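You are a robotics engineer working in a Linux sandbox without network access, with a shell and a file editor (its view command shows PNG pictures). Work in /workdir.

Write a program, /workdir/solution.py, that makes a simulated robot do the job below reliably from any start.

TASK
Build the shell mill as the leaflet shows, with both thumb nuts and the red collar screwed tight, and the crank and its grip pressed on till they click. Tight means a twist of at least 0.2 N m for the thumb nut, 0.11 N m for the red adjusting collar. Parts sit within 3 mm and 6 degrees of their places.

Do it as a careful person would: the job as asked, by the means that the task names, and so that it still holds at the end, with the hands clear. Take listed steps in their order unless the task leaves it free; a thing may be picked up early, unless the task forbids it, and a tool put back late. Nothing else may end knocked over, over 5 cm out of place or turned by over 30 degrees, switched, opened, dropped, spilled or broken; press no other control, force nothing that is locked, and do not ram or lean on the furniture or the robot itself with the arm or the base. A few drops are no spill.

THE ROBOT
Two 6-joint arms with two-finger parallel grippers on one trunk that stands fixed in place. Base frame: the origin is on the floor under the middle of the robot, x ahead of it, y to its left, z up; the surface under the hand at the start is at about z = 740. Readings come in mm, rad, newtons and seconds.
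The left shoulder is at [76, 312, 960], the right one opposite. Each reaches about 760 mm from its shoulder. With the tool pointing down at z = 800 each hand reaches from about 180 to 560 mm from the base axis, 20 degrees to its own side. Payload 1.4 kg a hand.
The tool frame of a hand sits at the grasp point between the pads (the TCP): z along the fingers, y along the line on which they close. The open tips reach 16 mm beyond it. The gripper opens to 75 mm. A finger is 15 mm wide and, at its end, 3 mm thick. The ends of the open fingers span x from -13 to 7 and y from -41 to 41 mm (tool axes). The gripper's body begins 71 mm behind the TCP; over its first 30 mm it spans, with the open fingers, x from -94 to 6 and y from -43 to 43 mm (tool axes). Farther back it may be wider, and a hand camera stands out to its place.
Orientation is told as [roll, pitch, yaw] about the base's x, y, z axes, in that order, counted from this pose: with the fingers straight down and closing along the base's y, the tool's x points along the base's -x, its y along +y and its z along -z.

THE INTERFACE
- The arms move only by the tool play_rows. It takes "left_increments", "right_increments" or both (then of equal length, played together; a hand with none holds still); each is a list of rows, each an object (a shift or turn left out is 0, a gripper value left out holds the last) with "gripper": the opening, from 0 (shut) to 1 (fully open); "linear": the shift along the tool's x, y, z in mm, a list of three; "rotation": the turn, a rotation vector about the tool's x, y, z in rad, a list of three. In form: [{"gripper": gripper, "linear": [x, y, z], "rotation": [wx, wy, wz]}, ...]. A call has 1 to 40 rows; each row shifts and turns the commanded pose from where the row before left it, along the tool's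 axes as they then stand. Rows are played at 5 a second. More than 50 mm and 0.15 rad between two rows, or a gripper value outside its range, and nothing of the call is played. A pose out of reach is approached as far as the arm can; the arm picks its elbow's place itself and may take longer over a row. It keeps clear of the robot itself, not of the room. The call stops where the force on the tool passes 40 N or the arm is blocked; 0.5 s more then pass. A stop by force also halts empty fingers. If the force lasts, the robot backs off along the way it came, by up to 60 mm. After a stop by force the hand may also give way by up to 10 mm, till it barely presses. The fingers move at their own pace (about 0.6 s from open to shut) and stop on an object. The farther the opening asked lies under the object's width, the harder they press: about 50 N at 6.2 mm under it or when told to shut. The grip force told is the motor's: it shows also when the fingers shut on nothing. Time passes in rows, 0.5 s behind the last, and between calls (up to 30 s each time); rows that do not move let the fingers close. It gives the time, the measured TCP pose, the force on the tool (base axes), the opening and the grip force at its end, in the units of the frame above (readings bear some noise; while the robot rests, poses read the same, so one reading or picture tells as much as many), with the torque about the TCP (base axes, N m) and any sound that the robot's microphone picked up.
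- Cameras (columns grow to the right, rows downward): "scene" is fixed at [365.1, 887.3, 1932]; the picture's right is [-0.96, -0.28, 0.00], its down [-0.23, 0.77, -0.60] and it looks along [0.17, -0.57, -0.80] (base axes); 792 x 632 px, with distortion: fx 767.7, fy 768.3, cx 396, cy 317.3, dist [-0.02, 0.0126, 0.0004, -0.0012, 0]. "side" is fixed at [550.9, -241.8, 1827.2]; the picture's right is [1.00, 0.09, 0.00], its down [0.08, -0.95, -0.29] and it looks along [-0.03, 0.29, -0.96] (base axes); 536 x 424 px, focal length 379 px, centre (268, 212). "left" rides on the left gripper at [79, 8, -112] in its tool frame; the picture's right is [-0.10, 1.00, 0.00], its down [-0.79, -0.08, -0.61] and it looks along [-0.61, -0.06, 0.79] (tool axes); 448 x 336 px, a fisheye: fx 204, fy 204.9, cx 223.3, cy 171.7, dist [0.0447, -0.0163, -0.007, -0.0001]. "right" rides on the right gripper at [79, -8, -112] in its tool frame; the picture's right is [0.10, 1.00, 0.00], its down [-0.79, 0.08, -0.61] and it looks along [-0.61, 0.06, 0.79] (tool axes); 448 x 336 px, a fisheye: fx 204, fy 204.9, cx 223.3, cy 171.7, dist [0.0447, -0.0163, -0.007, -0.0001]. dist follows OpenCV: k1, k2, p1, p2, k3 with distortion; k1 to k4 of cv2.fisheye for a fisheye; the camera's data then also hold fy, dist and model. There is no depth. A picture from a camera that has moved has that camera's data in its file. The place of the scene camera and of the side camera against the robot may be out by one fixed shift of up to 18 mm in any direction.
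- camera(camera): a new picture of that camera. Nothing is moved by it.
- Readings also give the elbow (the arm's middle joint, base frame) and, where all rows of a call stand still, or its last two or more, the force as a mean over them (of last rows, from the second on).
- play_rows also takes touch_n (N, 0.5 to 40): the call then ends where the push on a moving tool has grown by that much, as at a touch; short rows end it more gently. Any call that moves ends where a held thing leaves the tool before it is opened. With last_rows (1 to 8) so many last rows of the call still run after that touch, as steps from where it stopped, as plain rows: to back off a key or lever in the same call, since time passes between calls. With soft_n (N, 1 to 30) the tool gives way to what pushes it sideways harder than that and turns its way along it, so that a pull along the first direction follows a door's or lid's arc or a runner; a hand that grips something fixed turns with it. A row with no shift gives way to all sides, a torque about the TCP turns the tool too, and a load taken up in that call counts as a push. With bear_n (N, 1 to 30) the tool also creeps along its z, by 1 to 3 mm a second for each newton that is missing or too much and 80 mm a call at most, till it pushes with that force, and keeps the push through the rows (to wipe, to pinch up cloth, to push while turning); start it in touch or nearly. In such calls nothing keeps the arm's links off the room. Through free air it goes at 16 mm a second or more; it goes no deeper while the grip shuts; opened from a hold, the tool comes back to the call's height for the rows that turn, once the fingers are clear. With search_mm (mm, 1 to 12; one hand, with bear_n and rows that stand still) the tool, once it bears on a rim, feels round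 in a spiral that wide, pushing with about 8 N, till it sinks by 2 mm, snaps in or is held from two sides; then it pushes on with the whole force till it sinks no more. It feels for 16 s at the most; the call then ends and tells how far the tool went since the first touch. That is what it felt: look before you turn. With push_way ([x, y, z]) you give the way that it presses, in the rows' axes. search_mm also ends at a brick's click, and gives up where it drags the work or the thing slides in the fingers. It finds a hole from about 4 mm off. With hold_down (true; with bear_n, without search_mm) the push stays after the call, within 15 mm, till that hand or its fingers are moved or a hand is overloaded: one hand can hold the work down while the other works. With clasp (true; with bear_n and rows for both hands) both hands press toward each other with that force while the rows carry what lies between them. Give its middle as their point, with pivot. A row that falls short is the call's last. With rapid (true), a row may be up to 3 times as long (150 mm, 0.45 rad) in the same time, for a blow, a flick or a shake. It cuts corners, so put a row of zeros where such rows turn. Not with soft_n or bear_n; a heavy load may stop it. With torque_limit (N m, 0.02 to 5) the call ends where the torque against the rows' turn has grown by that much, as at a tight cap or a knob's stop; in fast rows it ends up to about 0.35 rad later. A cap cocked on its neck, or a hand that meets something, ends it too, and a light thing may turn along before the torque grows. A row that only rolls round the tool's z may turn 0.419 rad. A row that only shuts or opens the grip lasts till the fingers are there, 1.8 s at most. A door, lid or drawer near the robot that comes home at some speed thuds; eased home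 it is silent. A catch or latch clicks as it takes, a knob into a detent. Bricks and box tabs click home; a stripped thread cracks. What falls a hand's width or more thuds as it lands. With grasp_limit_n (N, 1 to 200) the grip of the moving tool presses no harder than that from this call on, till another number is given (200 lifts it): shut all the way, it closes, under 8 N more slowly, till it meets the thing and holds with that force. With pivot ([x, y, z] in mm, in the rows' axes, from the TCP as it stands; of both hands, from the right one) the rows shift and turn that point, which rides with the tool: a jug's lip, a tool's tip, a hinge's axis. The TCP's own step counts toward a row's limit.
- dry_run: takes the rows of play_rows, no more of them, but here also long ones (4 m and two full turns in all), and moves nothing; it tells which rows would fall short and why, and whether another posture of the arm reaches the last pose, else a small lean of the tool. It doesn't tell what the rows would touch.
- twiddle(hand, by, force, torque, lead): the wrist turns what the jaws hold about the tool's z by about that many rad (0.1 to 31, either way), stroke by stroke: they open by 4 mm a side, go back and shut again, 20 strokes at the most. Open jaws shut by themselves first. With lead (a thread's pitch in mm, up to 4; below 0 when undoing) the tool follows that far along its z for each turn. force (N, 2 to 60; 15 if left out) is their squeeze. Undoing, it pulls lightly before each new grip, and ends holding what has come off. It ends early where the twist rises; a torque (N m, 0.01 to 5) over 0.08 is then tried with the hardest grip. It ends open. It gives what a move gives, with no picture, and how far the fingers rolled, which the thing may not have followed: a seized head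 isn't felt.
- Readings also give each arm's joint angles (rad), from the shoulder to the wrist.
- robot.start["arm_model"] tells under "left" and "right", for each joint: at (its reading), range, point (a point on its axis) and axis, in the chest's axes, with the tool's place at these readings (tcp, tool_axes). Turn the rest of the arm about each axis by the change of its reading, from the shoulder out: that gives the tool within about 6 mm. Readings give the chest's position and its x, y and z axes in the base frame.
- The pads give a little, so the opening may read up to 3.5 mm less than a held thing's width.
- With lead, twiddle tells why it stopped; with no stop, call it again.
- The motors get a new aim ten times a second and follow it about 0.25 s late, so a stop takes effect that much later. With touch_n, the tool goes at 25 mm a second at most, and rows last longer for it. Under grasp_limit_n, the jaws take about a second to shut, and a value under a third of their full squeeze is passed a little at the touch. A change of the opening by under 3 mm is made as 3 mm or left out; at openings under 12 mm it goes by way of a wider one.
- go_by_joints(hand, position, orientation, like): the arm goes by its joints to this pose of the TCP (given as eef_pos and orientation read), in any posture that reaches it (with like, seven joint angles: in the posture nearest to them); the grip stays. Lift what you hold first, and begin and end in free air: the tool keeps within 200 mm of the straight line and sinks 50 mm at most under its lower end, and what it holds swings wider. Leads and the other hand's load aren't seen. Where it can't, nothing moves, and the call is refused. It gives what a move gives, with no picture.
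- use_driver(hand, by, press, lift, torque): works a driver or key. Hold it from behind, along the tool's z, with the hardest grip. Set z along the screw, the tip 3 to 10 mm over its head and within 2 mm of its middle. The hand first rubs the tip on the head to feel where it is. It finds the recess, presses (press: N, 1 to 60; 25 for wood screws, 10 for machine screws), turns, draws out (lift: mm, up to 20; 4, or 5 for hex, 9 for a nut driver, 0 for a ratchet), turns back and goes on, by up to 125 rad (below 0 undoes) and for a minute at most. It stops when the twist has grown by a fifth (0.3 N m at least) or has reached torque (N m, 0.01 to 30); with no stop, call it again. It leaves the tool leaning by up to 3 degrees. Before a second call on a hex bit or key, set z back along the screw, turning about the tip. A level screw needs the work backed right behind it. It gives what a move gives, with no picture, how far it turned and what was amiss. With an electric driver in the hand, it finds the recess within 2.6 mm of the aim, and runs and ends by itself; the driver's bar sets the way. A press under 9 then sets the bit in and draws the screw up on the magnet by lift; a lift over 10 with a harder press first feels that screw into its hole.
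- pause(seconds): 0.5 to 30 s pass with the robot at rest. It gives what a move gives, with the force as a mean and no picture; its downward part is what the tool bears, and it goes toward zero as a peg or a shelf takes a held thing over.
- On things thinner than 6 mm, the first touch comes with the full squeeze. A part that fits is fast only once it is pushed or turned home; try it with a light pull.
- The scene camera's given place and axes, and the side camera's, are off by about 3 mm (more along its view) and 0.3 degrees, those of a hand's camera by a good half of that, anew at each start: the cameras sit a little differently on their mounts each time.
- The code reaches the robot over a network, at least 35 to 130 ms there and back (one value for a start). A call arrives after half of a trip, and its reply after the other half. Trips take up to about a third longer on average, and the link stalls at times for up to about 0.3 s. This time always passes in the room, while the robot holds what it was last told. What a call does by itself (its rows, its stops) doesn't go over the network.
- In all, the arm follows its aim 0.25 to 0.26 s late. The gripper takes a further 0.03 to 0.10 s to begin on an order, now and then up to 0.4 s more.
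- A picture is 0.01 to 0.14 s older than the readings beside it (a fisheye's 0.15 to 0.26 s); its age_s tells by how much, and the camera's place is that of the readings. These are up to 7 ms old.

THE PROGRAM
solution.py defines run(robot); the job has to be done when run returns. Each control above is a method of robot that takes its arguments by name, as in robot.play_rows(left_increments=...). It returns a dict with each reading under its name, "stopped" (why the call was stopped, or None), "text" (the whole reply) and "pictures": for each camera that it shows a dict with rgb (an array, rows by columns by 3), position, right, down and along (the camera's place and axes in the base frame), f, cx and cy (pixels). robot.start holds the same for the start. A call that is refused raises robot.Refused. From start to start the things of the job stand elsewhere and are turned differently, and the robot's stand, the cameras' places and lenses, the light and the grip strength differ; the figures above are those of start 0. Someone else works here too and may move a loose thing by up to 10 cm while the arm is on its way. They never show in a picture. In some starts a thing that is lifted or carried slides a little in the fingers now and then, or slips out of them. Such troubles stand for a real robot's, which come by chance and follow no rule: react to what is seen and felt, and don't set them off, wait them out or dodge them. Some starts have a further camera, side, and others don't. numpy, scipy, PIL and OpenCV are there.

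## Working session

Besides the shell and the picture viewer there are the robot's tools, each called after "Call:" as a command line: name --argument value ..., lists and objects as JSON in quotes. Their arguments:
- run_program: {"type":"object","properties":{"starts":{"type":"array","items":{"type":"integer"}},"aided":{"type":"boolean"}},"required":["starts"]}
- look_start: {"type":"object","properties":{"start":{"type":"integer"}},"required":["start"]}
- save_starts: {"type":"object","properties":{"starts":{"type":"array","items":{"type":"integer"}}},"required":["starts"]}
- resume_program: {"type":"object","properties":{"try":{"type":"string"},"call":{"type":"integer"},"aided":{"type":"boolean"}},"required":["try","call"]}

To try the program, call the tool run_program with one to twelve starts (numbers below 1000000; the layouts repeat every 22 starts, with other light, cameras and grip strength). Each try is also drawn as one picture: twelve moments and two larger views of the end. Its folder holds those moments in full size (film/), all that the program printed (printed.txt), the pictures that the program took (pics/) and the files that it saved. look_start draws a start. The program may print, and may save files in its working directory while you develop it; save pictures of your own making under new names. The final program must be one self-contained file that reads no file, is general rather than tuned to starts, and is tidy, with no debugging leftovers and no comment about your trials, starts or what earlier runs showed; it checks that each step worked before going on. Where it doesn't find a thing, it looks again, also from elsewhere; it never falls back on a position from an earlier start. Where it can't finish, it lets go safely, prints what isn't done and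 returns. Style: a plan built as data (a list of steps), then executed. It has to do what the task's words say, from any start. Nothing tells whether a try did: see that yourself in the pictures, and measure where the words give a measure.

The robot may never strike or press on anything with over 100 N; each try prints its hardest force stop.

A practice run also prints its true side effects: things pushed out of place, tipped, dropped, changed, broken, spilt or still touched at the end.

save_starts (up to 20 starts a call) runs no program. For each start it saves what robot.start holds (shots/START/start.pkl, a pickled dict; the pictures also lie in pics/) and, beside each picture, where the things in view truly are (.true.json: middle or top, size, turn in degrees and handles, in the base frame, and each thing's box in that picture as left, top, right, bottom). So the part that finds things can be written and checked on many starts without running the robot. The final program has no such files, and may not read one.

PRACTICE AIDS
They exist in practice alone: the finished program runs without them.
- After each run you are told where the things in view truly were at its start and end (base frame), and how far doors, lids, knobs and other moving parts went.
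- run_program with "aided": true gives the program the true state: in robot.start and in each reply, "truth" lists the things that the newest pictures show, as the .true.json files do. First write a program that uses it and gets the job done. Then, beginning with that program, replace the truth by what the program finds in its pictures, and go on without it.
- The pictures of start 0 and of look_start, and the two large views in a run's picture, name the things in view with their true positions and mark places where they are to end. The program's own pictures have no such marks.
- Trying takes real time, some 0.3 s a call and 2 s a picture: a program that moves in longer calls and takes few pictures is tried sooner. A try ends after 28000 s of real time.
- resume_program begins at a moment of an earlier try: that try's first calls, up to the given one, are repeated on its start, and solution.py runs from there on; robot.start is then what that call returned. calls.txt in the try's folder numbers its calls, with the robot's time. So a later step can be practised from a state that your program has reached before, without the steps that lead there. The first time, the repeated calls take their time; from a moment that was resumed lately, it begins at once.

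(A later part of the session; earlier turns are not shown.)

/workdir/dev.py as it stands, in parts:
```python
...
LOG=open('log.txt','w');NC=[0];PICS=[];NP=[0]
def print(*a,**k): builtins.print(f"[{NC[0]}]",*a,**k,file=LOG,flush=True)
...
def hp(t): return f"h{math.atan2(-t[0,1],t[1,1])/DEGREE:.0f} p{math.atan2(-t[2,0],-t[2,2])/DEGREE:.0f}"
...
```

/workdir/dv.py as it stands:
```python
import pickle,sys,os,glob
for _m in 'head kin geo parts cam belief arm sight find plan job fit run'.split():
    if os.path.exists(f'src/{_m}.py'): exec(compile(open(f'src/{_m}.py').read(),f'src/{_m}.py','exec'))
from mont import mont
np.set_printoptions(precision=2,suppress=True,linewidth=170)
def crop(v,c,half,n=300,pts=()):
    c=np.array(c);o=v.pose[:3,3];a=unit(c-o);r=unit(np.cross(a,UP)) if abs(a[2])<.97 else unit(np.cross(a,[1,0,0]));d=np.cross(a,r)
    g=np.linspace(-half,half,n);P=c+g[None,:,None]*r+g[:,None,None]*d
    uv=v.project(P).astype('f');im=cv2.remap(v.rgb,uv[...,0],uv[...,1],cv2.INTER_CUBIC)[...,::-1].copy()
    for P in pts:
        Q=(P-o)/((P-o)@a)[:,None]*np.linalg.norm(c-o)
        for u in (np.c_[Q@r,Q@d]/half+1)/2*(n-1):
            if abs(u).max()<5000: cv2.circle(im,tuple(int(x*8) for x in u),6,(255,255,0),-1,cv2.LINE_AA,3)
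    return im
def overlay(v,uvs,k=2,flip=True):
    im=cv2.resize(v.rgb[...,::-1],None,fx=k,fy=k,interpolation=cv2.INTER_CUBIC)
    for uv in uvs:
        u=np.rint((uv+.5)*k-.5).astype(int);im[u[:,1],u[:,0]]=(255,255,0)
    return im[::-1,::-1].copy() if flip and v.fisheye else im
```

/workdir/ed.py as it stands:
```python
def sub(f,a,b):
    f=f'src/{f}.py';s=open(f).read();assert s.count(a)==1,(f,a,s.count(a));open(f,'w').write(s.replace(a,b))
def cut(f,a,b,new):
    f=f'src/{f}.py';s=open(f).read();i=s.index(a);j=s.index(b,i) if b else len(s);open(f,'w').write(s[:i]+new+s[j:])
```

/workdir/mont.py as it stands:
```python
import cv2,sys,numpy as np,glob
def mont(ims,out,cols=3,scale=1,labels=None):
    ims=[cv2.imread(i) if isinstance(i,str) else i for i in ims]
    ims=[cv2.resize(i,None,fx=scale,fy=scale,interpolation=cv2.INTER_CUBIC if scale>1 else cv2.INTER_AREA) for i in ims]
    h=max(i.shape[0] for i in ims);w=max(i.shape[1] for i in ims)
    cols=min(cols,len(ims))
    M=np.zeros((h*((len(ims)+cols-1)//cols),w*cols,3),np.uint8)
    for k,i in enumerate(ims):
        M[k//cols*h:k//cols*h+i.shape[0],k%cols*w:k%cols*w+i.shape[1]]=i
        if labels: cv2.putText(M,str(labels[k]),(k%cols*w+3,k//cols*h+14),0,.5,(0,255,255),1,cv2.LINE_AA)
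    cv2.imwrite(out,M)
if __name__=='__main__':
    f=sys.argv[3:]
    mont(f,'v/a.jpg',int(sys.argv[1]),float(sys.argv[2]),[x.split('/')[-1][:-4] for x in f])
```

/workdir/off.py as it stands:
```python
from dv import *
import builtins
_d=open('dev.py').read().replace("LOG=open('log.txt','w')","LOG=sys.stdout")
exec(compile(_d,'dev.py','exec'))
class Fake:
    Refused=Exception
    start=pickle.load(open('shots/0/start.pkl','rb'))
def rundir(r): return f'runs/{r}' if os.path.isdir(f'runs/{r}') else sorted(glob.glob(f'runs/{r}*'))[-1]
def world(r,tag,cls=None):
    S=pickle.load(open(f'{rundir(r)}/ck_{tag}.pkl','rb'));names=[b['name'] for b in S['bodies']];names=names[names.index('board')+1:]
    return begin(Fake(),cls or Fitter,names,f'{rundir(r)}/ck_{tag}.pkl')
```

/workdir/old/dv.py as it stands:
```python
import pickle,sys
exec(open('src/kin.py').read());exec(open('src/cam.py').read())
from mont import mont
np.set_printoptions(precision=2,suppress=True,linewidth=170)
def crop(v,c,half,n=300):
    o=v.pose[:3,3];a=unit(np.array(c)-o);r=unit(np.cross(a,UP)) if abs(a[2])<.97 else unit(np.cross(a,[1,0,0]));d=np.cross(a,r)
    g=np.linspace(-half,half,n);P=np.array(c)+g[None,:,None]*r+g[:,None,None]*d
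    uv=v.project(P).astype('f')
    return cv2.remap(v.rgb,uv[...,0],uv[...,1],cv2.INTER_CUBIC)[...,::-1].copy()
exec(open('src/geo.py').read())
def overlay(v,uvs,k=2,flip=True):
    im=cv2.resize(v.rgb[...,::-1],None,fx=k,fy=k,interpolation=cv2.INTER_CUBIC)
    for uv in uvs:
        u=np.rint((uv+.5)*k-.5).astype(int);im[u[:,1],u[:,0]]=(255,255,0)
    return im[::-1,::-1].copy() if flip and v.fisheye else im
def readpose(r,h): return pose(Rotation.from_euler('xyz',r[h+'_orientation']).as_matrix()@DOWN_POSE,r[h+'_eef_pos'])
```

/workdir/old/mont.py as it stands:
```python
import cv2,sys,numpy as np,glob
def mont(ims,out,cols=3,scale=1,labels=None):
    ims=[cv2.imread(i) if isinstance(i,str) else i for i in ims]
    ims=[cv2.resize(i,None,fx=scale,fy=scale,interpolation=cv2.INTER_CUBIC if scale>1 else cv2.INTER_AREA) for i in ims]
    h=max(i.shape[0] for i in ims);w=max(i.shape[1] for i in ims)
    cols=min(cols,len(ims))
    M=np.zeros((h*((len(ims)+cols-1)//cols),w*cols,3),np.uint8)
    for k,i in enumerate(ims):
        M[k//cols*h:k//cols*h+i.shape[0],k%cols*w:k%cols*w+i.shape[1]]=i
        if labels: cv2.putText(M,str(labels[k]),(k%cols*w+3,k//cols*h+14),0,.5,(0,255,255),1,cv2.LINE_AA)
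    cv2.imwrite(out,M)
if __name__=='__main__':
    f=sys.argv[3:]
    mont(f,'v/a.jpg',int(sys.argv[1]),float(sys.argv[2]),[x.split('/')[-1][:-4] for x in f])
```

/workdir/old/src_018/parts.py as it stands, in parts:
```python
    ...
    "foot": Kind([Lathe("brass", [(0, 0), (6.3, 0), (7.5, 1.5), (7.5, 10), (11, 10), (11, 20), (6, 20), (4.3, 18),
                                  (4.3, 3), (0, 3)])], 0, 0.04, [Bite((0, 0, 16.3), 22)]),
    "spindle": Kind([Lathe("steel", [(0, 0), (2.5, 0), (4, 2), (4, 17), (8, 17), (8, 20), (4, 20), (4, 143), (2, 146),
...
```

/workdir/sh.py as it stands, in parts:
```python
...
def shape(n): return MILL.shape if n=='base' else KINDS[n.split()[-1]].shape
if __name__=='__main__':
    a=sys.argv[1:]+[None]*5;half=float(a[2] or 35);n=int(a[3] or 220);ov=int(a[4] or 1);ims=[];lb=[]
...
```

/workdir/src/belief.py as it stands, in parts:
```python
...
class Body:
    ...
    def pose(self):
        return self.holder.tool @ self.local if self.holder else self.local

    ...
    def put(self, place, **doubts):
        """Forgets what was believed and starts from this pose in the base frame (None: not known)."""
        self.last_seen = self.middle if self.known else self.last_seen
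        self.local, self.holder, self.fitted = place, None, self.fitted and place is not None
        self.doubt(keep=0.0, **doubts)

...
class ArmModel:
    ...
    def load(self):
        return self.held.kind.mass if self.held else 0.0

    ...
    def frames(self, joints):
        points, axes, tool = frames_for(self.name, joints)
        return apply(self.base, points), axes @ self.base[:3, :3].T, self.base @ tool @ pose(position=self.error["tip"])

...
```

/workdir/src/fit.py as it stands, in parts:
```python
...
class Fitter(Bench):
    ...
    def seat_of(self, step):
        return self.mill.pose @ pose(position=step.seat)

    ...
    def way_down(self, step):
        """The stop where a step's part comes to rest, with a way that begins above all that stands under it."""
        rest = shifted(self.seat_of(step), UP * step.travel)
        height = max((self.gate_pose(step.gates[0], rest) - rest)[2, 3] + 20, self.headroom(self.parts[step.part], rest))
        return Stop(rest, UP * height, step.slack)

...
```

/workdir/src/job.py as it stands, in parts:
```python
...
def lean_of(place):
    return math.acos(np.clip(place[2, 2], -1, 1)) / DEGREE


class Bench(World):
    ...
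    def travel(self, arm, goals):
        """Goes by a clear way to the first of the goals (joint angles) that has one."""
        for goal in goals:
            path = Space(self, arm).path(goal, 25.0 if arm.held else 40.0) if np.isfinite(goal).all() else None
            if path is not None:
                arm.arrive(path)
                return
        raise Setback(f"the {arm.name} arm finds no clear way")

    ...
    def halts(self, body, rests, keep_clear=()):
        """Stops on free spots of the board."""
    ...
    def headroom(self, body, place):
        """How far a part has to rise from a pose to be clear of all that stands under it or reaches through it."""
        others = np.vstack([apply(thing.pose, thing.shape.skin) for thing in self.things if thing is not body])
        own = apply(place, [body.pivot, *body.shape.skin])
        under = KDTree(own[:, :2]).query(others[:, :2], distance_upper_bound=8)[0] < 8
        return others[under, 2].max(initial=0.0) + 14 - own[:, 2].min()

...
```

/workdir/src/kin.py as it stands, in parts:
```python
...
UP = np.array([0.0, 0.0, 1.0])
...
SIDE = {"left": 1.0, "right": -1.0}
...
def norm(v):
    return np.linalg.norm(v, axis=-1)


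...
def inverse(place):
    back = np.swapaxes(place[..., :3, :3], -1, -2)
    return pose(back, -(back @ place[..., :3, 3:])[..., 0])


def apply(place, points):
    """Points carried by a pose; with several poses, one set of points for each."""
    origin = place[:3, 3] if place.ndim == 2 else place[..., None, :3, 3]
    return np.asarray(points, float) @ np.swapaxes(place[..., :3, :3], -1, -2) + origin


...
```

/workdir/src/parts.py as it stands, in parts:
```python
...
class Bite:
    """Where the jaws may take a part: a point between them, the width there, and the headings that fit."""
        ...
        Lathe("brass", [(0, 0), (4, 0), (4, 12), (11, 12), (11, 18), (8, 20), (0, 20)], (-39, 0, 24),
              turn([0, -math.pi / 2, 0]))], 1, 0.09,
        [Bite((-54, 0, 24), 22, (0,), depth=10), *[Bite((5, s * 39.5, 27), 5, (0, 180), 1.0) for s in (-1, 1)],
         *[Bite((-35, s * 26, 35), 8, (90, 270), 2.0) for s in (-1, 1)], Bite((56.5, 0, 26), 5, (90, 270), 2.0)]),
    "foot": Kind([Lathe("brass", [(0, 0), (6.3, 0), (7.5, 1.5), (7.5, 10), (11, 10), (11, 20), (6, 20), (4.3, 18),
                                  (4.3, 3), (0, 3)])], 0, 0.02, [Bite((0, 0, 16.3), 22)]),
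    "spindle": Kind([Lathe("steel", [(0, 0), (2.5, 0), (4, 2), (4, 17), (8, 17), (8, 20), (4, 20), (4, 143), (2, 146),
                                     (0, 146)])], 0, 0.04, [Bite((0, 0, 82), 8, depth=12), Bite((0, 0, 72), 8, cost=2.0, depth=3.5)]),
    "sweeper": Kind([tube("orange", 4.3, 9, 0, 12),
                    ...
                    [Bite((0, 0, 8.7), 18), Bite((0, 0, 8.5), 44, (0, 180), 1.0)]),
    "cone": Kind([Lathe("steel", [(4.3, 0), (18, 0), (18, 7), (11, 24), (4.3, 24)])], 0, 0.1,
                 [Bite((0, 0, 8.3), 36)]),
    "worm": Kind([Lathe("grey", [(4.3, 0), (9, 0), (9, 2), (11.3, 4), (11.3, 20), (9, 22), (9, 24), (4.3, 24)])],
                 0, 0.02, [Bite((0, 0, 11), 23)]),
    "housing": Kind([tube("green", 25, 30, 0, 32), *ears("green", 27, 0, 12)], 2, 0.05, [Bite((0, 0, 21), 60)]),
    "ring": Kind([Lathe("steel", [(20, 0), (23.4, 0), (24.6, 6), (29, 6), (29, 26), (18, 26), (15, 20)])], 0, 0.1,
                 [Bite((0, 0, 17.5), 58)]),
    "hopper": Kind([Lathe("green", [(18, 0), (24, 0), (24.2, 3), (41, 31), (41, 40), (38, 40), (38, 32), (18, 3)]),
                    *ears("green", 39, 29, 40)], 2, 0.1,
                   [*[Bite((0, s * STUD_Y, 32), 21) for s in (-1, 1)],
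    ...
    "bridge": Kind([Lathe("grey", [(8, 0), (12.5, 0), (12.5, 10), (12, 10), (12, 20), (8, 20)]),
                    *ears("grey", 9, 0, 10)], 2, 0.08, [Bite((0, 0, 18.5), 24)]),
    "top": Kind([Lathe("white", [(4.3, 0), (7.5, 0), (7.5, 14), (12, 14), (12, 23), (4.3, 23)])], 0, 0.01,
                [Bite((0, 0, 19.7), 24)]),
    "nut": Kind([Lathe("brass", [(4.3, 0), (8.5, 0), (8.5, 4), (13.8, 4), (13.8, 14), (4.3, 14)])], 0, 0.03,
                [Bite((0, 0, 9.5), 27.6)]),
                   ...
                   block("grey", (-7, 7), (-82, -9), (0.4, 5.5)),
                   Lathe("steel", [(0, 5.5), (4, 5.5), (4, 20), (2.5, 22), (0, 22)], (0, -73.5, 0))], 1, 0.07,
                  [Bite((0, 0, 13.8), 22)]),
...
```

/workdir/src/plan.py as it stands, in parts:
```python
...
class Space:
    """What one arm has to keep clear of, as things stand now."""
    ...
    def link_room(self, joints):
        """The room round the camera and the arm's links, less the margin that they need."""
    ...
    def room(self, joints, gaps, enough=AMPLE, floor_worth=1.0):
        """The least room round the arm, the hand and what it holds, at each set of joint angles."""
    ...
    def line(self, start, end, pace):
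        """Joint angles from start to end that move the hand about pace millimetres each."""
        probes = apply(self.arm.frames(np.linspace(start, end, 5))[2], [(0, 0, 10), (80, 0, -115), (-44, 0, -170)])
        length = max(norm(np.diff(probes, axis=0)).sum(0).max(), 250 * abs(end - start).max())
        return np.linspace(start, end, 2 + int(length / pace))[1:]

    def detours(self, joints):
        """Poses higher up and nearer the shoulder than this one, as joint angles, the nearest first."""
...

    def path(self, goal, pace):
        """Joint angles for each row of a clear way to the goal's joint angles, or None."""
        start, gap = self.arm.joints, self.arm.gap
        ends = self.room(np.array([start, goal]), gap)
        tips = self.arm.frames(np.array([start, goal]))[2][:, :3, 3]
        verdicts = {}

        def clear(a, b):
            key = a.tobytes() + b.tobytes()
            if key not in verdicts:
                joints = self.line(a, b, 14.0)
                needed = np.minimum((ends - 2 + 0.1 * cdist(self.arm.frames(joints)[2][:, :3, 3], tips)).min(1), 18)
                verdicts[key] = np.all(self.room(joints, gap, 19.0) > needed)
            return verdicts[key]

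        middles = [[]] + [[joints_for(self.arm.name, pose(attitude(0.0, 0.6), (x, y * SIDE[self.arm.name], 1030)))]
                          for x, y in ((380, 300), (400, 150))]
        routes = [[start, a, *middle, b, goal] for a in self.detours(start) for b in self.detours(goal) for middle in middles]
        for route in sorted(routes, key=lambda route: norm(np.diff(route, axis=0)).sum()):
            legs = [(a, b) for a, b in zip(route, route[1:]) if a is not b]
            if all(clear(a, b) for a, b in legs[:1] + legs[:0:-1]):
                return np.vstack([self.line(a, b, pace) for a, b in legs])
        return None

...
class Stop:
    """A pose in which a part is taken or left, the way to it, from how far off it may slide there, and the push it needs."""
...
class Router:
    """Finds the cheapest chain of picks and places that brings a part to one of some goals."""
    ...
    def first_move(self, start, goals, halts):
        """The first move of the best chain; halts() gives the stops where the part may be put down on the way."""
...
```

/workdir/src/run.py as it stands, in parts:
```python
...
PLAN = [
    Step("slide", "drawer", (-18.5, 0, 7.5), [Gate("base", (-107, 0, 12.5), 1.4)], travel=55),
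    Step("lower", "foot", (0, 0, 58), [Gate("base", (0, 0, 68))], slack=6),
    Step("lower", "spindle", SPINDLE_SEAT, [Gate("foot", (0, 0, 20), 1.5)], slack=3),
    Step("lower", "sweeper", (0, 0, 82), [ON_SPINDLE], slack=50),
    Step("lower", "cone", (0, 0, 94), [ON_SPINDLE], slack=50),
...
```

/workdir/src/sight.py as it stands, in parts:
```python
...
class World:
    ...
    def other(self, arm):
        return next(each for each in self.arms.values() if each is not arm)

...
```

```bash
cd /workdir && cat > a5.py <<'E'
from dv import *
import sys
np.set_printoptions(precision=3,suppress=True,linewidth=200)
for d in sorted(glob.glob(f'runs/{sys.argv[1]}*')):
  T=pickle.load(open(f'{d}/trace.pkl','rb'))
  for h in SIDE:
    U=[t for t in T if t[0]==h]
    for t,u,v in zip(U,U[1:],U[2:]+U[-1:]):
        if t[1] in('housing','ring','bridge') and not u[1]: print(d[-7:],h,t[1],t[-1],'lead',(t[7]@t[3]).round(3),'%.3f'%norm((t[7]@t[3])[:3]),'after',(u[7]@u[4])[3:].round(1),(v[7]@v[4])[3:].round(1))
    t=U[-1]
    if t[1]: print(d[-7:],h,t[1],t[-1],'lead',(t[7]@t[3]).round(3),'%.3f'%norm((t[7]@t[3])[:3]))
E
python3 a5.py 028; python3 sh.py 028_start7 365-366 0; ls runs/028_start7/film
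```

```text
_start0 left housing 321 lead [-0.018 -0.052  0.015  7.565 -3.845  7.426] 0.057 after [-2.9  1.4 -1.9] [-2.4 -0.5 -0.4]
_start0 left ring 359 lead [-0.011 -0.053  0.009  9.064 -2.814  8.872] 0.054 after [-2.3 -0.2 -1.4] [-1.9 -2.8  1.2]
_start0 left bridge 456 lead [-0.012 -0.035  0.003  4.938 -3.113  4.114] 0.037 after [-1.3  0.4 -1.6] [-8.7  1.2 -8.7]
_start1 left housing 366 lead [-0.011 -0.044  0.015  9.348 -1.388  5.846] 0.048 after [-2.9  0.9 -2.2] [-1.6 -1.5 -2.1]
_start1 left ring 401 lead [-0.019 -0.054  0.006  9.788 -2.351 10.788] 0.057 after [-1.2  0.2 -1.1] [-0.1 -0.3 -0.7]
_start1 left bridge 502 lead [-0.007 -0.028  0.015  6.078 -2.267  1.639] 0.033 after [-0.5 -0.5 -1.9] [-0.8 -0.7 -0.9]
_start4 left housing 348 lead [-0.019 -0.049  0.011  8.056 -3.222  8.787] 0.053 after [-1.8  0.8 -2.3] [-1.8 -1.  -0.6]
_start4 left ring 390 lead [-0.017 -0.051  0.007  8.384 -4.561  9.994] 0.054 after [-1.1  1.  -1.5] [-1.2 -0.7  1.1]
_start4 left bridge 518 lead [-0.023 -0.052  0.013  6.927 -0.337 18.785] 0.059 after [ 0.  -0.8 -1.1] [-0.9 -1.4 -1.2]
_start5 left housing 327 lead [-0.009 -0.025 -0.     6.38  -0.209  1.353] 0.026 after [-0.6  0.7 -0.3] [-0.6  0.5  0.1]
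_start5 left bridge 510 lead [-0.03  -0.039  0.009  6.387 -1.765 13.169] 0.050 after [-1.5  0.8 -1.5] [ 0.7 -1.7  0. ]
_start5 right housing 364 lead [ 0.019 -0.043 -0.016  8.538  1.326  7.693] 0.050 after [-1.7 -0.1 -2.2] [-0.7  0.6  0.8]
_start5 right ring 395 lead [ 0.023 -0.05  -0.003  9.751  3.785  9.311] 0.055 after [-0.6 -0.8 -2.1] [-0.6  0.3 -1.9]
_start7 left housing 364 lead [-0.054 -0.06   0.009  4.23  -6.171 26.599] 0.081
00_0s.png
01_20s.png
02_46s.png
03_86s.png
04_119s.png
05_153s.png
06_212s.png
07_270s.png
08_336s.png
09_415s.png
10_514s.png
11_620s.png
```

```bash
cd /workdir && cat > a6.py <<'E'
from off import *
for r,tag,h in (('028_start7','f378','left'),('028_start5','f299','right'),('028_start4','f817','right')):
    w=world(r,tag);a=w.arms[h];sp=Space(w,a);o=w.other(a)
    print(r,'gap',a.gap,'tool',(inverse(w.mill.pose)@a.tool)[:3,3],hp(a.tool),'room',sp.room(a.joints[None],a.gap),'link',sp.link_room(a.joints[None]),'other',(inverse(w.mill.pose)@o.tool)[:3,3],o.gap,abs(o.joints-o.home).max(),a.joints)
    for d in sp.detours(a.joints)[1:]:
        j=sp.line(a.joints,d,14);print('   ',(a.frames(d)[2]-a.tool)[:3,3].round(),sp.room(j,a.gap,19.).round(1))
E
python3 a6.py; sed -n '/^\[80[2-9]\]/,/^\[845\]/p' runs/028_start4/log.txt | grep -vE "hover|track" | cut -c1-170
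```

```text
[378] 028_start7 gap 73.6 tool [-8.61 -0.18 95.55] h1 p65 room [10.69] link [49.51] other [-254.77 -328.9   278.27] 0.0 0.004120009729132734 [ 0.84  1.03  1.2  -0.03  2.32  0.46]
[378]     [ 0.  0. 40.] [10.7 11.  11.3]
[378]     [-46.  39.   0.] [ 9.4  6.5  5.1  4.4  5.3  6.7 11.2 12. ]
[378]     [ 0. -0. 90.] [10.1  9.5  9.3  9.9 11.1 12.5 14.3]
[378]     [-53.  45.  50.] [ 9.2  6.7  6.3  8.8  9.9 16.7 19.  19. ]
[378]     [-15.  13. 150.] [10.7 11.2 11.4 12.  12.3 12.4 12.3 11.9 13.2 19.  19. ]
[378]     [-69.  58. 110.] [10.   7.8  5.9  8.8 13.5 19.  19.  19.  19.  19.  19. ]
[378]     [-107.   91.   40.] [ 9.8  6.9  7.   6.7  9.9 16.1 19.  19.  19.  19.  19.  19.  19.  19.  19. ]
[378]     [-23.  19. 215.] [ 9.9  8.7  8.5  8.5  9.1 10.4 12.  14.  17.9 19.  19.  19.  19.  19.  19.  19. ]
[378]     [-84.  71. 190.] [11.1  9.8  8.6  6.8  7.3 11.  15.3 19.  19.  19.  19.  19.  19.  19.  19.  19. ]
[378]     [-69.  58. 250.] [11.7 11.7 11.5 11.4 10.7 10.1  9.6 10.8 18.  19.  19.  19.  19.  19.  19.  19.  19.  19.  19.  19. ]
[378]     [-145.  123.  130.] [ 9.8  7.8  7.9 11.6 19.  19.  19.  19.  19.  19.  19.  19.  19.  19.  19.  19.  19. ]
[378]     [-145.  123.  250.] [11.5 10.5  9.8  8.5  9.4 11.8 17.4 19.  19.  19.  19.  19.  19.  19.  19.  19.  19.  19.  19.  19.  19.  19.  19.  19. ]
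[299] 028_start5 gap 43.6 tool [-18.85  -2.46 160.38] h10 p44 room [16.58] link [152.24] other [-244.55  479.72  270.78] 0.0 0.0038737858427411176 [0.53 0.63 1.44 0.34 1.82 0.27]
[299]     [-0.  0. 40.] [16.5 16.4 17.3]
[299]     [-53. -27.   0.] [15.9 15.2 19.  19.  19.  19.  19. ]
[299]     [-0.  0. 90.] [15.9 15.6 16.1 16.1 16.3 18.4 19. ]
[299]     [-62. -32.  50.] [15.5 16.  19.  19.  19.  19.  19. ]
[299]     [-18.  -9. 150.] [16.1 15.6 16.2 16.3 16.6 19.  19.  19.  19.  19.  19. ]
[299]     [-80. -41. 110.] [16.3 15.1 18.7 19.  19.  19.  19.  19.  19.  19.  19. ]
[299]     [-125.  -64.   40.] [15.1 19.  19.  19.  19.  19.  19.  19.  19.  19.  19. ]
[299]     [-98. -50. 190.] [17.1 16.2 15.3 16.8 19.  19.  19.  19.  19.  19.  19.  19.  19.  19.  19.  19. ]
[299]     [-80. -41. 250.] [16.  15.4 15.9 15.9 16.1 19.  19.  19.  19.  19.  19.  19.  19.  19.  19.  19.  19.  19.  19.  19. ]
[299]     [-169.  -87.  130.] [16.  16.9 19.  19.  19.  19.  19.  19.  19.  19.  19.  19.  19.  19.  19.  19.  19. ]
[299]     [-169.  -87.  250.] [17.2 16.6 15.9 17.5 19.  19.  19.  19.  19.  19.  19.  19.  19.  19.  19.  19.  19.  19.  19.  19.  19.  19.  19. ]
[817] 028_start4 gap 36.5 tool [-218.86  249.94   50.92] h71 p55 room [17.31] link [39.62] other [-236.02  380.6   267.74] 0.0 0.011653482757024047 [ 1.13  1.14  1.06 -0.01  1.47 -0.05]
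[817]     [-0. -0. 40.] [18.5 10.9  2.9]
[817]     [-25. -55.   0.] [19.  16.6 11.7 17.2 19.  19.  19.  19.  19. ]
[817]     [-0. -0. 90.] [19.  12.8  5.7  3.1  6.3  9.9 13.9]
[817]     [-29. -64.  50.] [17.2  9.2 17.3 19.  19.  19.  17.2 19.  19. ]
[817]     [ -8. -18. 150.] [18.2 10.1  3.7  7.7 12.1 16.8 17.8  7.9 -2.4  3.7 10.4]
[817]     [-38. -82. 110.] [14.4 10.8 19.  19.  19.  13.3 19.  19.  19.  19.  19. ]
[817]     [ -58. -127.   40.] [18.8 11.6 15.3 19.  19.  19.  19.  19.  19.  19.  19.  19.  19.  19.  19.  19. ]
[817]     [-13. -27. 215.] [18.9 12.4  5.1  3.1  6.5 10.2 14.4 15.6  6.2 -3.7 -0.8  5.4 12.  19.  19.  19. ]
[817]     [ -46. -100.  190.] [14.9  7.6 15.  19.  19.   8.9 12.5 19.  19.  19.  19.  19.  19.  19.  19.  19. ]
[817]     [-38. -82. 250.] [17.3  8.4  7.  12.1 17.4 19.  12.8  2.3  6.3 13.3 19.  19.  19.  19.  19.  19.  19.  19.  19.  19. ]
[817]     [ -79. -173.  130.] [14.3 11.9 19.  19.  17.8 17.2 19.  19.  19.  19.  19.  19.  19.  19.  19.  19.  19.  19. ]
[817]     [ -79. -173.  250.] [15.1  7.3 14.5 19.  19.   9.9 11.1 19.  19.  19.  19.  19.  19.  19.  19.  19.  19.  19.  19.  19.  19.  19.  19.  19. ]
[802]   seated [  0.07  58.06 170.57] [ 0.1   0.09 -0.  ] 0.58
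[802] CHECKPOINT 15 t 1346.9 cpu 58
[805]   confirm collar 0.76
[805]   route collar cost 4.1 n 1 checked 2
[805]   move right (0, 0, 12) from [-215.  257.   11.] h71 p55 to [  0.   0. 176.] h50 p55 short 0.0 cpu 0.5
[812]   grasp miss [0.01 0.15 1.8 ]
[813]   grasp miss [-0.09  0.02  1.54]
[815]   gap 36.5 38 57.0
[817] Setback: the right arm finds no clear way
[817]    at perform screw lower bring carry travel
[817] CHECKPOINT f817 t 1369.3 cpu 59
[828]   confirm collar 0.74
[828]   route collar cost 2.4 n 1 checked 2
[828]   move right (0, 0, 12) from [-210.   46.   11.] h75 p50 to [  0.   0. 176.] h40 p50 short 0.0 cpu 0.7
[835]   grasp miss [-1.82 -1.33 -1.75]
[836]   grasp miss [-0.61  0.12  0.29]
[837]   gap 36.3 38 57.3
[843]   guide 0.54 [  0.76   0.04 160.07]
[846]   guide 0.50 [  0.73   0.12 160.11]
[846]   gate miss [-0.14  0.96  5.84] [0.16 0.03 0.13]
[847]   sink [-0.11 -0.25 -3.08] [-0.12 -0.02  0.13]
[848]   sink [0.72 0.67 2.27] [ 0.38 -0.29 -0.2 ]
[848]   lowered [  0.72   0.66 178.77] short 0.0
[851]   seated [  0.45   0.12 176.17] [ 0.28  0.17 -0.  ] 0.73
[852]   stroke left 45.0 24.270422048691767 -79.27042204869177
[859]   grasp miss [-0.6  -0.16 -0.57]
[861]   height 0 4.47 [-1.52  1.36  1.2 ] 1449.0
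[862]    piece 0.09 37.4 [ 0.55  0.45 -0.39]
[864]    piece 0.09 36.5 [0.68 1.11 0.84]
[866]    piece 0.09 37.2 [ 0.86 -0.34  0.45]
[868]   height 3 2.7 [-0.51 -0.07  2.62] 1473.7
[869]    piece 0.13 37.2 [0.79 0.26 0.6 ]
[871]   height 4 2.11 [-1.71  0.22  2.1 ] 1482.7
[872]    piece 0.04 37.2 [-0.32 -0.04  1.17]
[873]    piece 0.02 37.2 [-0.84 -0.42 -0.17]
[874]    piece 0.16 37.2 [0.58 0.91 0.55]
[876]   height 5 1.62 [-0.39  0.31  1.69] 1492.8
[877]    piece 0.12 36.3 [ 0.57 -0.09  0.99]
[878]    piece 0.18 36.3 [ 0.44  0.24 -0.28]
[879]    piece 0.06 36.3 [ 0.79 -0.1  -0.19]
[881]   height 6 0.99 [-1.09  0.57  1.33] 1503.8
[882]    piece 0.16 37.6 [ 0.21 -0.49  1.21]
[883]    piece 0.1 37.6 [-0.02  0.05 -0.23]
[884]    piece 0.23 37.4 [ 0.91 -0.38  0.04]
[886]    tighten 0.58 0.5 -0.3 36.8 [4.9, -2.0, 2.4]
[887]    tighten 0.58 0.55 -0.4 36.8 [-3.2, 2.1, 0.1]
[890]   seated [ -0.1    0.07 172.93] [-0.05  0.12  0.  ] 0.58
[890] CHECKPOINT 16 t 1516.4 cpu 63
[894]   confirm crank 0.71
[894]   route crank cost 4.1 n 1 checked 2
[894]   move right (0, 0, 13.8) from [ -87. -191.   11.] h30 p50 to [  0.   0. 199.] h30 p50 short 0.0 cpu 0.7
[900]   grasp miss [-0.72 -1.17  0.03]
[901]   gap 20.8 22 57.1
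[908]   guide 0.70 [ -0.18  -0.16 172.42]
[911]   guide 0.68 [ -0.11  -0.11 172.41]
[911]   gate miss [-0.11  0.92  4.18] [0.09 0.8  0.24]
[912]   sink [2.06 0.79 5.23] [ 0.46 -0.41  0.02]
[913]   bore [-1.38 -0.7   1.31]
[914]   sink [0.95 0.95 1.99] [ 0.27 -0.24 -0.  ]
[915]   sink [0.42 0.61 2.24] [ 0.17 -0.12  0.01]
[915]   lowered [  0.42   0.61 201.24] short 0.0
[918]   seated [ -0.02  -0.67 197.86] [ 0.19 -0.07 -0.13] 0.67
[919]   route crank cost 4.4 n 1 checked 1
[919]   move left (0, 0, 13.8) from [  0. -36. 209.] h-50 p45 to [ -0.  -1. 198.] h-50 p45 short 0.0 cpu 0.2
[926]   grasp miss [-0.15 -0.02 -0.17]
[927]   gap 21.0 22 57.2
[928]   press 14 False [ -0.79  -0.15 196.98]
[929]   press 24 False [ -0.69  -0.24 196.59]
[930] STOPPED stopped in row 8 (left hand): the arm was blocked; the commanded pose is now the measured one
[930] TEXT heard: snap
[930]   press 34.0 True [  0.26  -1.71 194.16]
[934]   swing 1.3 [  0.12  -0.48 195.6 ]
[937]   swing 0.8 [  0.57  -0.35 195.51]
[938] TEXT left hand out of reach, approached as far as the arm can: row 1 (row 1: the arm can't take that pose from this posture; short by 0.0 mm and 0.087 rad)
[938] Setback: left hand out of reach, approached as far as the arm can: row 1 (row 1: the arm can't take that pose from this posture; short by 0.0 mm and 0.087 rad)
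[938]    at perform press __exit__ holding leave let_go glide arrive follow play play
[938] CHECKPOINT f938 t 1591.8 cpu 66
[952]   on mill [0.68 0.67 0.32 0.15 0.15]
[952]   found [  0.42  -0.54 196.66] [ 0.73 -0.71  0.81] True
[952]   route crank cost 3.5 n 1 checked 1
[952]   move left (0, 0, 13.8) from [  1. -36. 207.] h-29 p40 to [  0.  -1. 197.] h-29 p40 short 0.0 cpu 0.2
[959]   grasp miss [-0.05  0.16  0.76]
[960]   gap 20.6 22 57.2
[963]   swing 0.6 [  0.73  -0.27 196.51]
[966]   seated [  0.54  -0.48 196.69] [ 0.7  -1.54  0.55] 0.65
[967] CHECKPOINT 17 t 1645.7 cpu 67
[970]   confirm brush 0.52
[970]   route brush cost 4.6 n 1 checked 2
[970]   move left (0, 0, 40) from [-15. 372.  45.] h10 p60 to [-73. -74.   8.] h10 p60 short 0.0 cpu 2.3
[976]   grasp miss [ 0.19  0.16 -0.96]
[977]   gap 12.4 12 56.9
[986]   gate miss [-0.71  1.36  6.28] [0.43 0.17 0.33]
[990]   gate miss [-0.88  1.04  7.45] [0.39 0.33 0.18]
[994]   gate miss [-1.27  2.84  4.68] [0.65 0.06 0.11]
[998]   gate miss [0.65 0.5  6.01] [-0.19 -0.38  0.08]
[999]   sink [ 1.62 -1.05  6.12] [-0.32 -0.31  0.01]
[1000]   bore [-0.59 -0.34  2.82]
[1001]   sink [ 0.32 -0.33  1.41] [-0.07 -0.21 -0.19]
[1002]   sink [ 0.52 -0.62  0.87] [-0.31 -0.23 -0.03]
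[1002]   lowered [-72.48 -74.63   8.87] short 0.0
[1005]   seated [-72.91 -74.92   8.63] [ 0.15 -0.05  0.  ] 0.74
[1006] CHECKPOINT 18 t 1705.3 cpu 72
[1009]   confirm grip 0.44
[1009]   route grip cost 4.0 n 1 checked 2
[1009]   move right (0, 0, 23) from [-159. -113.   17.] h35 p45 to [  0. -74. 205.] h30 p45 short 0.0 cpu 0.7
[1015]   grasp miss [-1.2  -0.82 -0.87]
[1016]   grasp miss [0.02 1.24 0.84]
[1017]   gap 25.8 27.4 56.5
[1024]   guide 0.70 [  0.16  -0.63 196.59]
[1027]   guide 0.67 [  0.1   -0.58 196.65]
[1027]   gate miss [-0.42  0.57  5.77] [ 0.18 -0.06  0.19]
[1028]   sink [1.03 0.24 4.64] [ 0.07 -0.36  0.02]
[1029]   bore [-6.2  -0.66 -7.45]
[1030]   sink [-1.99 -0.31 -4.46] [-0.26  0.63  0.31]
[1031]   sink [-0.16 -0.71 -0.41] [-0.15  0.12  0.03]
[1031]   lowered [ -0.16 -74.21 204.59] short 0.0
[1034]   seated [ -0.74 -73.97 203.23] [ 0.3   0.32 -0.  ] 0.58
[1035]   route grip cost 4.6 n 1 checked 1
[1035]   move right (0, 0, 23) from [ -1. -74. 220.] h70 p50 to [ -1. -74. 203.] h70 p50 short 0.0 cpu 0.1
[1041]   grasp miss [ 0.46 -0.1   0.35]
[1042]   gap 26.0 27.4 57.2
[1043]   press 14 False [ -1.46 -74.5  203.24]
[1044] TEXT heard: snap
[1044]   press 24 True [ -2.38 -74.88 201.72]
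[1047]   swing -2.3 [ -2.55 -74.47 202.16]
[1050]   swing -0.1 [  0.37 -74.83 201.78]
[1053]   seated [  0.01 -73.96 202.08] [ 0.25 -0.72 -0.  ] 0.61
[1056] CHECKPOINT end t 1785.4 cpu 75
```

```bash
cd /workdir && cat > e1.py <<'E'
from ed import *
for a,b in (("1, 0.09,\n","1, 0.1,\n"),("(0, 3)])], 0, 0.02,","(0, 3)])], 0, 0.04,"),("0, 0.04, [Bite((0, 0, 82)","0, 0.065, [Bite((0, 0, 82)"),("(4.3, 24)])], 0, 0.1,","(4.3, 24)])], 0, 0.125,"),
  ("0, 0.02, [Bite((0, 0, 11)","0, 0.05, [Bite((0, 0, 11)"),("2, 0.05, [Bite((0, 0, 21)","2, 0.24, [Bite((0, 0, 21)"),("(15, 20)])], 0, 0.1,","(15, 20)])], 0, 0.26,"),("40)], 2, 0.1,","40)], 2, 0.08,"),
  ("2, 0.08, [Bite((0, 0, 18.5)","2, 0.16, [Bite((0, 0, 18.5)"),("(4.3, 14)])], 0, 0.03,","(4.3, 14)])], 0, 0.045,"),("0))], 1, 0.07,","0))], 1, 0.1,")): sub('parts',a,b)
sub('plan','''    def path(self, goal, pace):
        """Joint angles for each row of a clear way to the goal's joint angles, or None."""''','''    def path(self, goal, pace, margin):
        """Joint angles for each row of a way to the goal's joint angles that keeps a margin of room, or None."""''')
sub('plan',"tips)).min(1), 18)","tips)).min(1), margin)")
sub('plan',"self.room(joints, gap, 19.0) > needed","self.room(joints, gap, margin + 1.0) > needed")
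sub('job','''        for goal in goals:
            path = Space(self, arm).path(goal, 25.0 if arm.held else 40.0) if np.isfinite(goal).all() else None
''','''        for margin, goal in itertools.product((18, 10, 5, 2), goals):
            pace = min(4 + 2 * margin, 25 if arm.held else 40)
            path = Space(self, arm).path(goal, pace, margin) if np.isfinite(goal).all() else None
''')
E
python3 e1.py; cat t9.py; cat > r1.py <<'E'
# offline routing of the whole plan
from off import *
import io,contextlib
def sim(r,only=None):
    w=world(r,'0');out=[]
    for s in PLAN[1:]:
        b=w.parts[s.part]
        if b.fitted: continue
        if s.part=='foot': w.parts['drawer'].put(w.seat_of(PLAN[0]))
        p=apply(inverse(w.mill.pose),b.middle).round();t=time.process_time()
        if not only or s.part in only:
          try:
            rests=[x for x in b.kind.rests if x[2,2]>b.pose[2,2]-0.25];R=Router(w,b);st=Stop(b.pose,UP*max(32.,w.headroom(b,b.pose)));goal=w.way_down(s)
            global LOG;LOG=io.StringIO()
            m=R.first_move(st,[goal],lambda:w.halts(b,rests));x=LOG.getvalue().split();c=float(x[4])
            if c>6: out.append(f"{s.part}({p[0]:.0f},{p[1]:.0f},t{lean_of(b.pose):.0f}):{c}/n{x[6]}/{time.process_time()-t:.0f}s")
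          except Setback: out.append(f"{s.part}({p[0]:.0f},{p[1]:.0f},t{lean_of(b.pose):.0f}):FAIL")
        b.put(w.seat_of(s));b.fitted=True
    builtins.print(r,w.mill.pose[:2,3].round(),*out,flush=True)
if __name__=='__main__':
    for r in sys.argv[1:]: sim(r)
E
(python3 r1.py 028_start{1,4,5,7,12} > /tmp/o1 2>&1 &  python3 r1.py 027_start{0,2,3,16,20} > /tmp/o2 2>&1; wait); cat /tmp/o1 /tmp/o2
```

```text
from off import *
from off import _fm
w=world('026_start0','16')
for nm,i in (('crank',16),('grip',18)):
    b=w.parts[nm];b.put(w.seat_of(PLAN[i]));b.fitted=True
S={h:a.error['stand'].copy() for h,a in w.arms.items()}
for dx,dy in ((0,50),(0,0),(0,-50),(0,-100),(0,-150),(-50,-50),(20,-50)):
  for h,a in w.arms.items(): a.error['stand'][:]=S[h]-[dx,dy,0];a.refresh()
  for nm,i in (('crank',16),('grip',18)):
    b=w.parts[nm];stop=Stop(b.pose,UP*30,push=HARDEST_PUSH)
    R=Router(w,b);m=_fm(R,stop,[stop],list);print('>',dx,dy,nm,m.arm.name,hp(b.pose@m.grasp),m.arm.might(m.arm.joints_at(b.pose@m.grasp)))
  route foot cost 11.1 n 2 checked 4
[58]   move left (0, 0, 16.3) from [-245.  111.    0.] h-5 p-14 to [-216.  138.    0.] h-10 p-15 short 0.0 cpu 4.6
Traceback (most recent call last):
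  File "/workdir/r1.py", line 21, in <module>
    for r in sys.argv[1:]: sim(r)
                           ~~~^^^
  File "/workdir/r1.py", line 15, in sim
    m=R.first_move(st,[goal],lambda:w.halts(b,rests));x=LOG.getvalue().split();c=float(x[4])
                                                                                       ~^^^
IndexError: list index out of range
  route foot cost 7.0 n 1 checked 2
[79]   move left (0, 0, 16.3) from [-224.  -51.   10.] h-51 p55 to [ 0.  0. 58.] h-0 p55 short 6.0 cpu 2.6
Traceback (most recent call last):
  File "/workdir/r1.py", line 21, in <module>
    for r in sys.argv[1:]: sim(r)
                           ~~~^^^
  File "/workdir/r1.py", line 15, in sim
    m=R.first_move(st,[goal],lambda:w.halts(b,rests));x=LOG.getvalue().split();c=float(x[4])
                                                                                       ~^^^
IndexError: list index out of range
```

```bash
cd /workdir && sed -i 's/^import io,contextlib/import io,contextlib,off,dv\nSAID=[];dv.print=off.print=lambda *a:SAID.append(" ".join(map(str,a)))/; s/global LOG;LOG=io.StringIO()/SAID.clear()/; s/x=LOG.getvalue().split();c=float(x\[4\])/x=SAID[0].split();c=float(x[-5])/; s/n{x\[6\]}/n{x[-3]}/' r1.py; (python3 r1.py 028_start{1,4,5,7,12} > /tmp/o1 2>&1 &  python3 r1.py 027_start{0,2,3,16,20} > /tmp/o2 2>&1; wait); cat /tmp/o1 /tmp/o2
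```

```text
028_start1 [499. 102.] foot(-245,111,t1):11.1/n2/5s sweeper(-194,-151,t0):10.9/n1/2s cone(-119,200,t0):6.3/n1/2s worm(119,-253,t86):9.4/n2/5s housing(82,301,t2):9.3/n1/3s top(124,-24,t0):FAIL
028_start4 [557.  55.] foot(-114,-63,t0):7.1/n1/4s sweeper(-232,-313,t2):10.4/n1/1s housing(35,261,t0):8.6/n1/2s
028_start5 [560. -50.] foot(-143,-36,t0):7.0/n1/3s sweeper(-201,-155,t0):12.5/n1/1s cone(-106,434,t1):6.2/n1/2s housing(36,260,t0):10.3/n2/10s
028_start7 [ 546. -105.] foot(-137,-47,t0):7.0/n1/3s sweeper(-207,-235,t0):12.0/n1/1s cone(-92,306,t0):6.9/n1/2s collar(63,325,t0):8.0/n2/1s
028_start12 [562. -13.] foot(-212,85,t0):7.0/n1/3s sweeper(104,-174,t87):FAIL cone(-101,201,t0):6.1/n1/2s housing(35,261,t0):7.8/n1/2s crank(-211,-94,t5):7.1/n1/3s
027_start0 [566.  52.] foot(-224,-51,t2):7.0/n1/3s sweeper(-214,-199,t0):12.2/n1/1s cone(-103,225,t0):6.1/n1/2s housing(35,261,t1):7.8/n1/2s
027_start2 [547. -40.] foot(-117,-42,t0):7.0/n1/4s sweeper(-229,-156,t3):9.7/n1/1s cone(-185,211,t0):6.1/n1/2s housing(-131,400,t0):14.2/n3/18s left nut(123,-11,t0):FAIL
027_start3 [560. -10.] foot(125,-46,t0):FAIL sweeper(-223,-222,t3):10.3/n1/1s cone(-184,217,t0):6.1/n1/2s housing(23,253,t0):7.8/n1/2s right nut(-245,4,t19):6.8/n1/1s
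027_start16 [501. -71.] foot(62,139,t0):13.4/n2/7s sweeper(-205,-273,t0):11.4/n1/1s cone(-44,248,t0):7.5/n1/3s housing(35,261,t0):7.8/n1/3s right nut(-249,60,t92):6.3/n1/0s
027_start20 [508.  36.] foot(-14,152,t0):7.7/n1/7s sweeper(-220,-323,t0):11.9/n1/2s cone(-195,306,t0):6.6/n1/2s housing(35,261,t0):9.4/n1/3s right nut(-245,-25,t20):6.1/n1/1s
```

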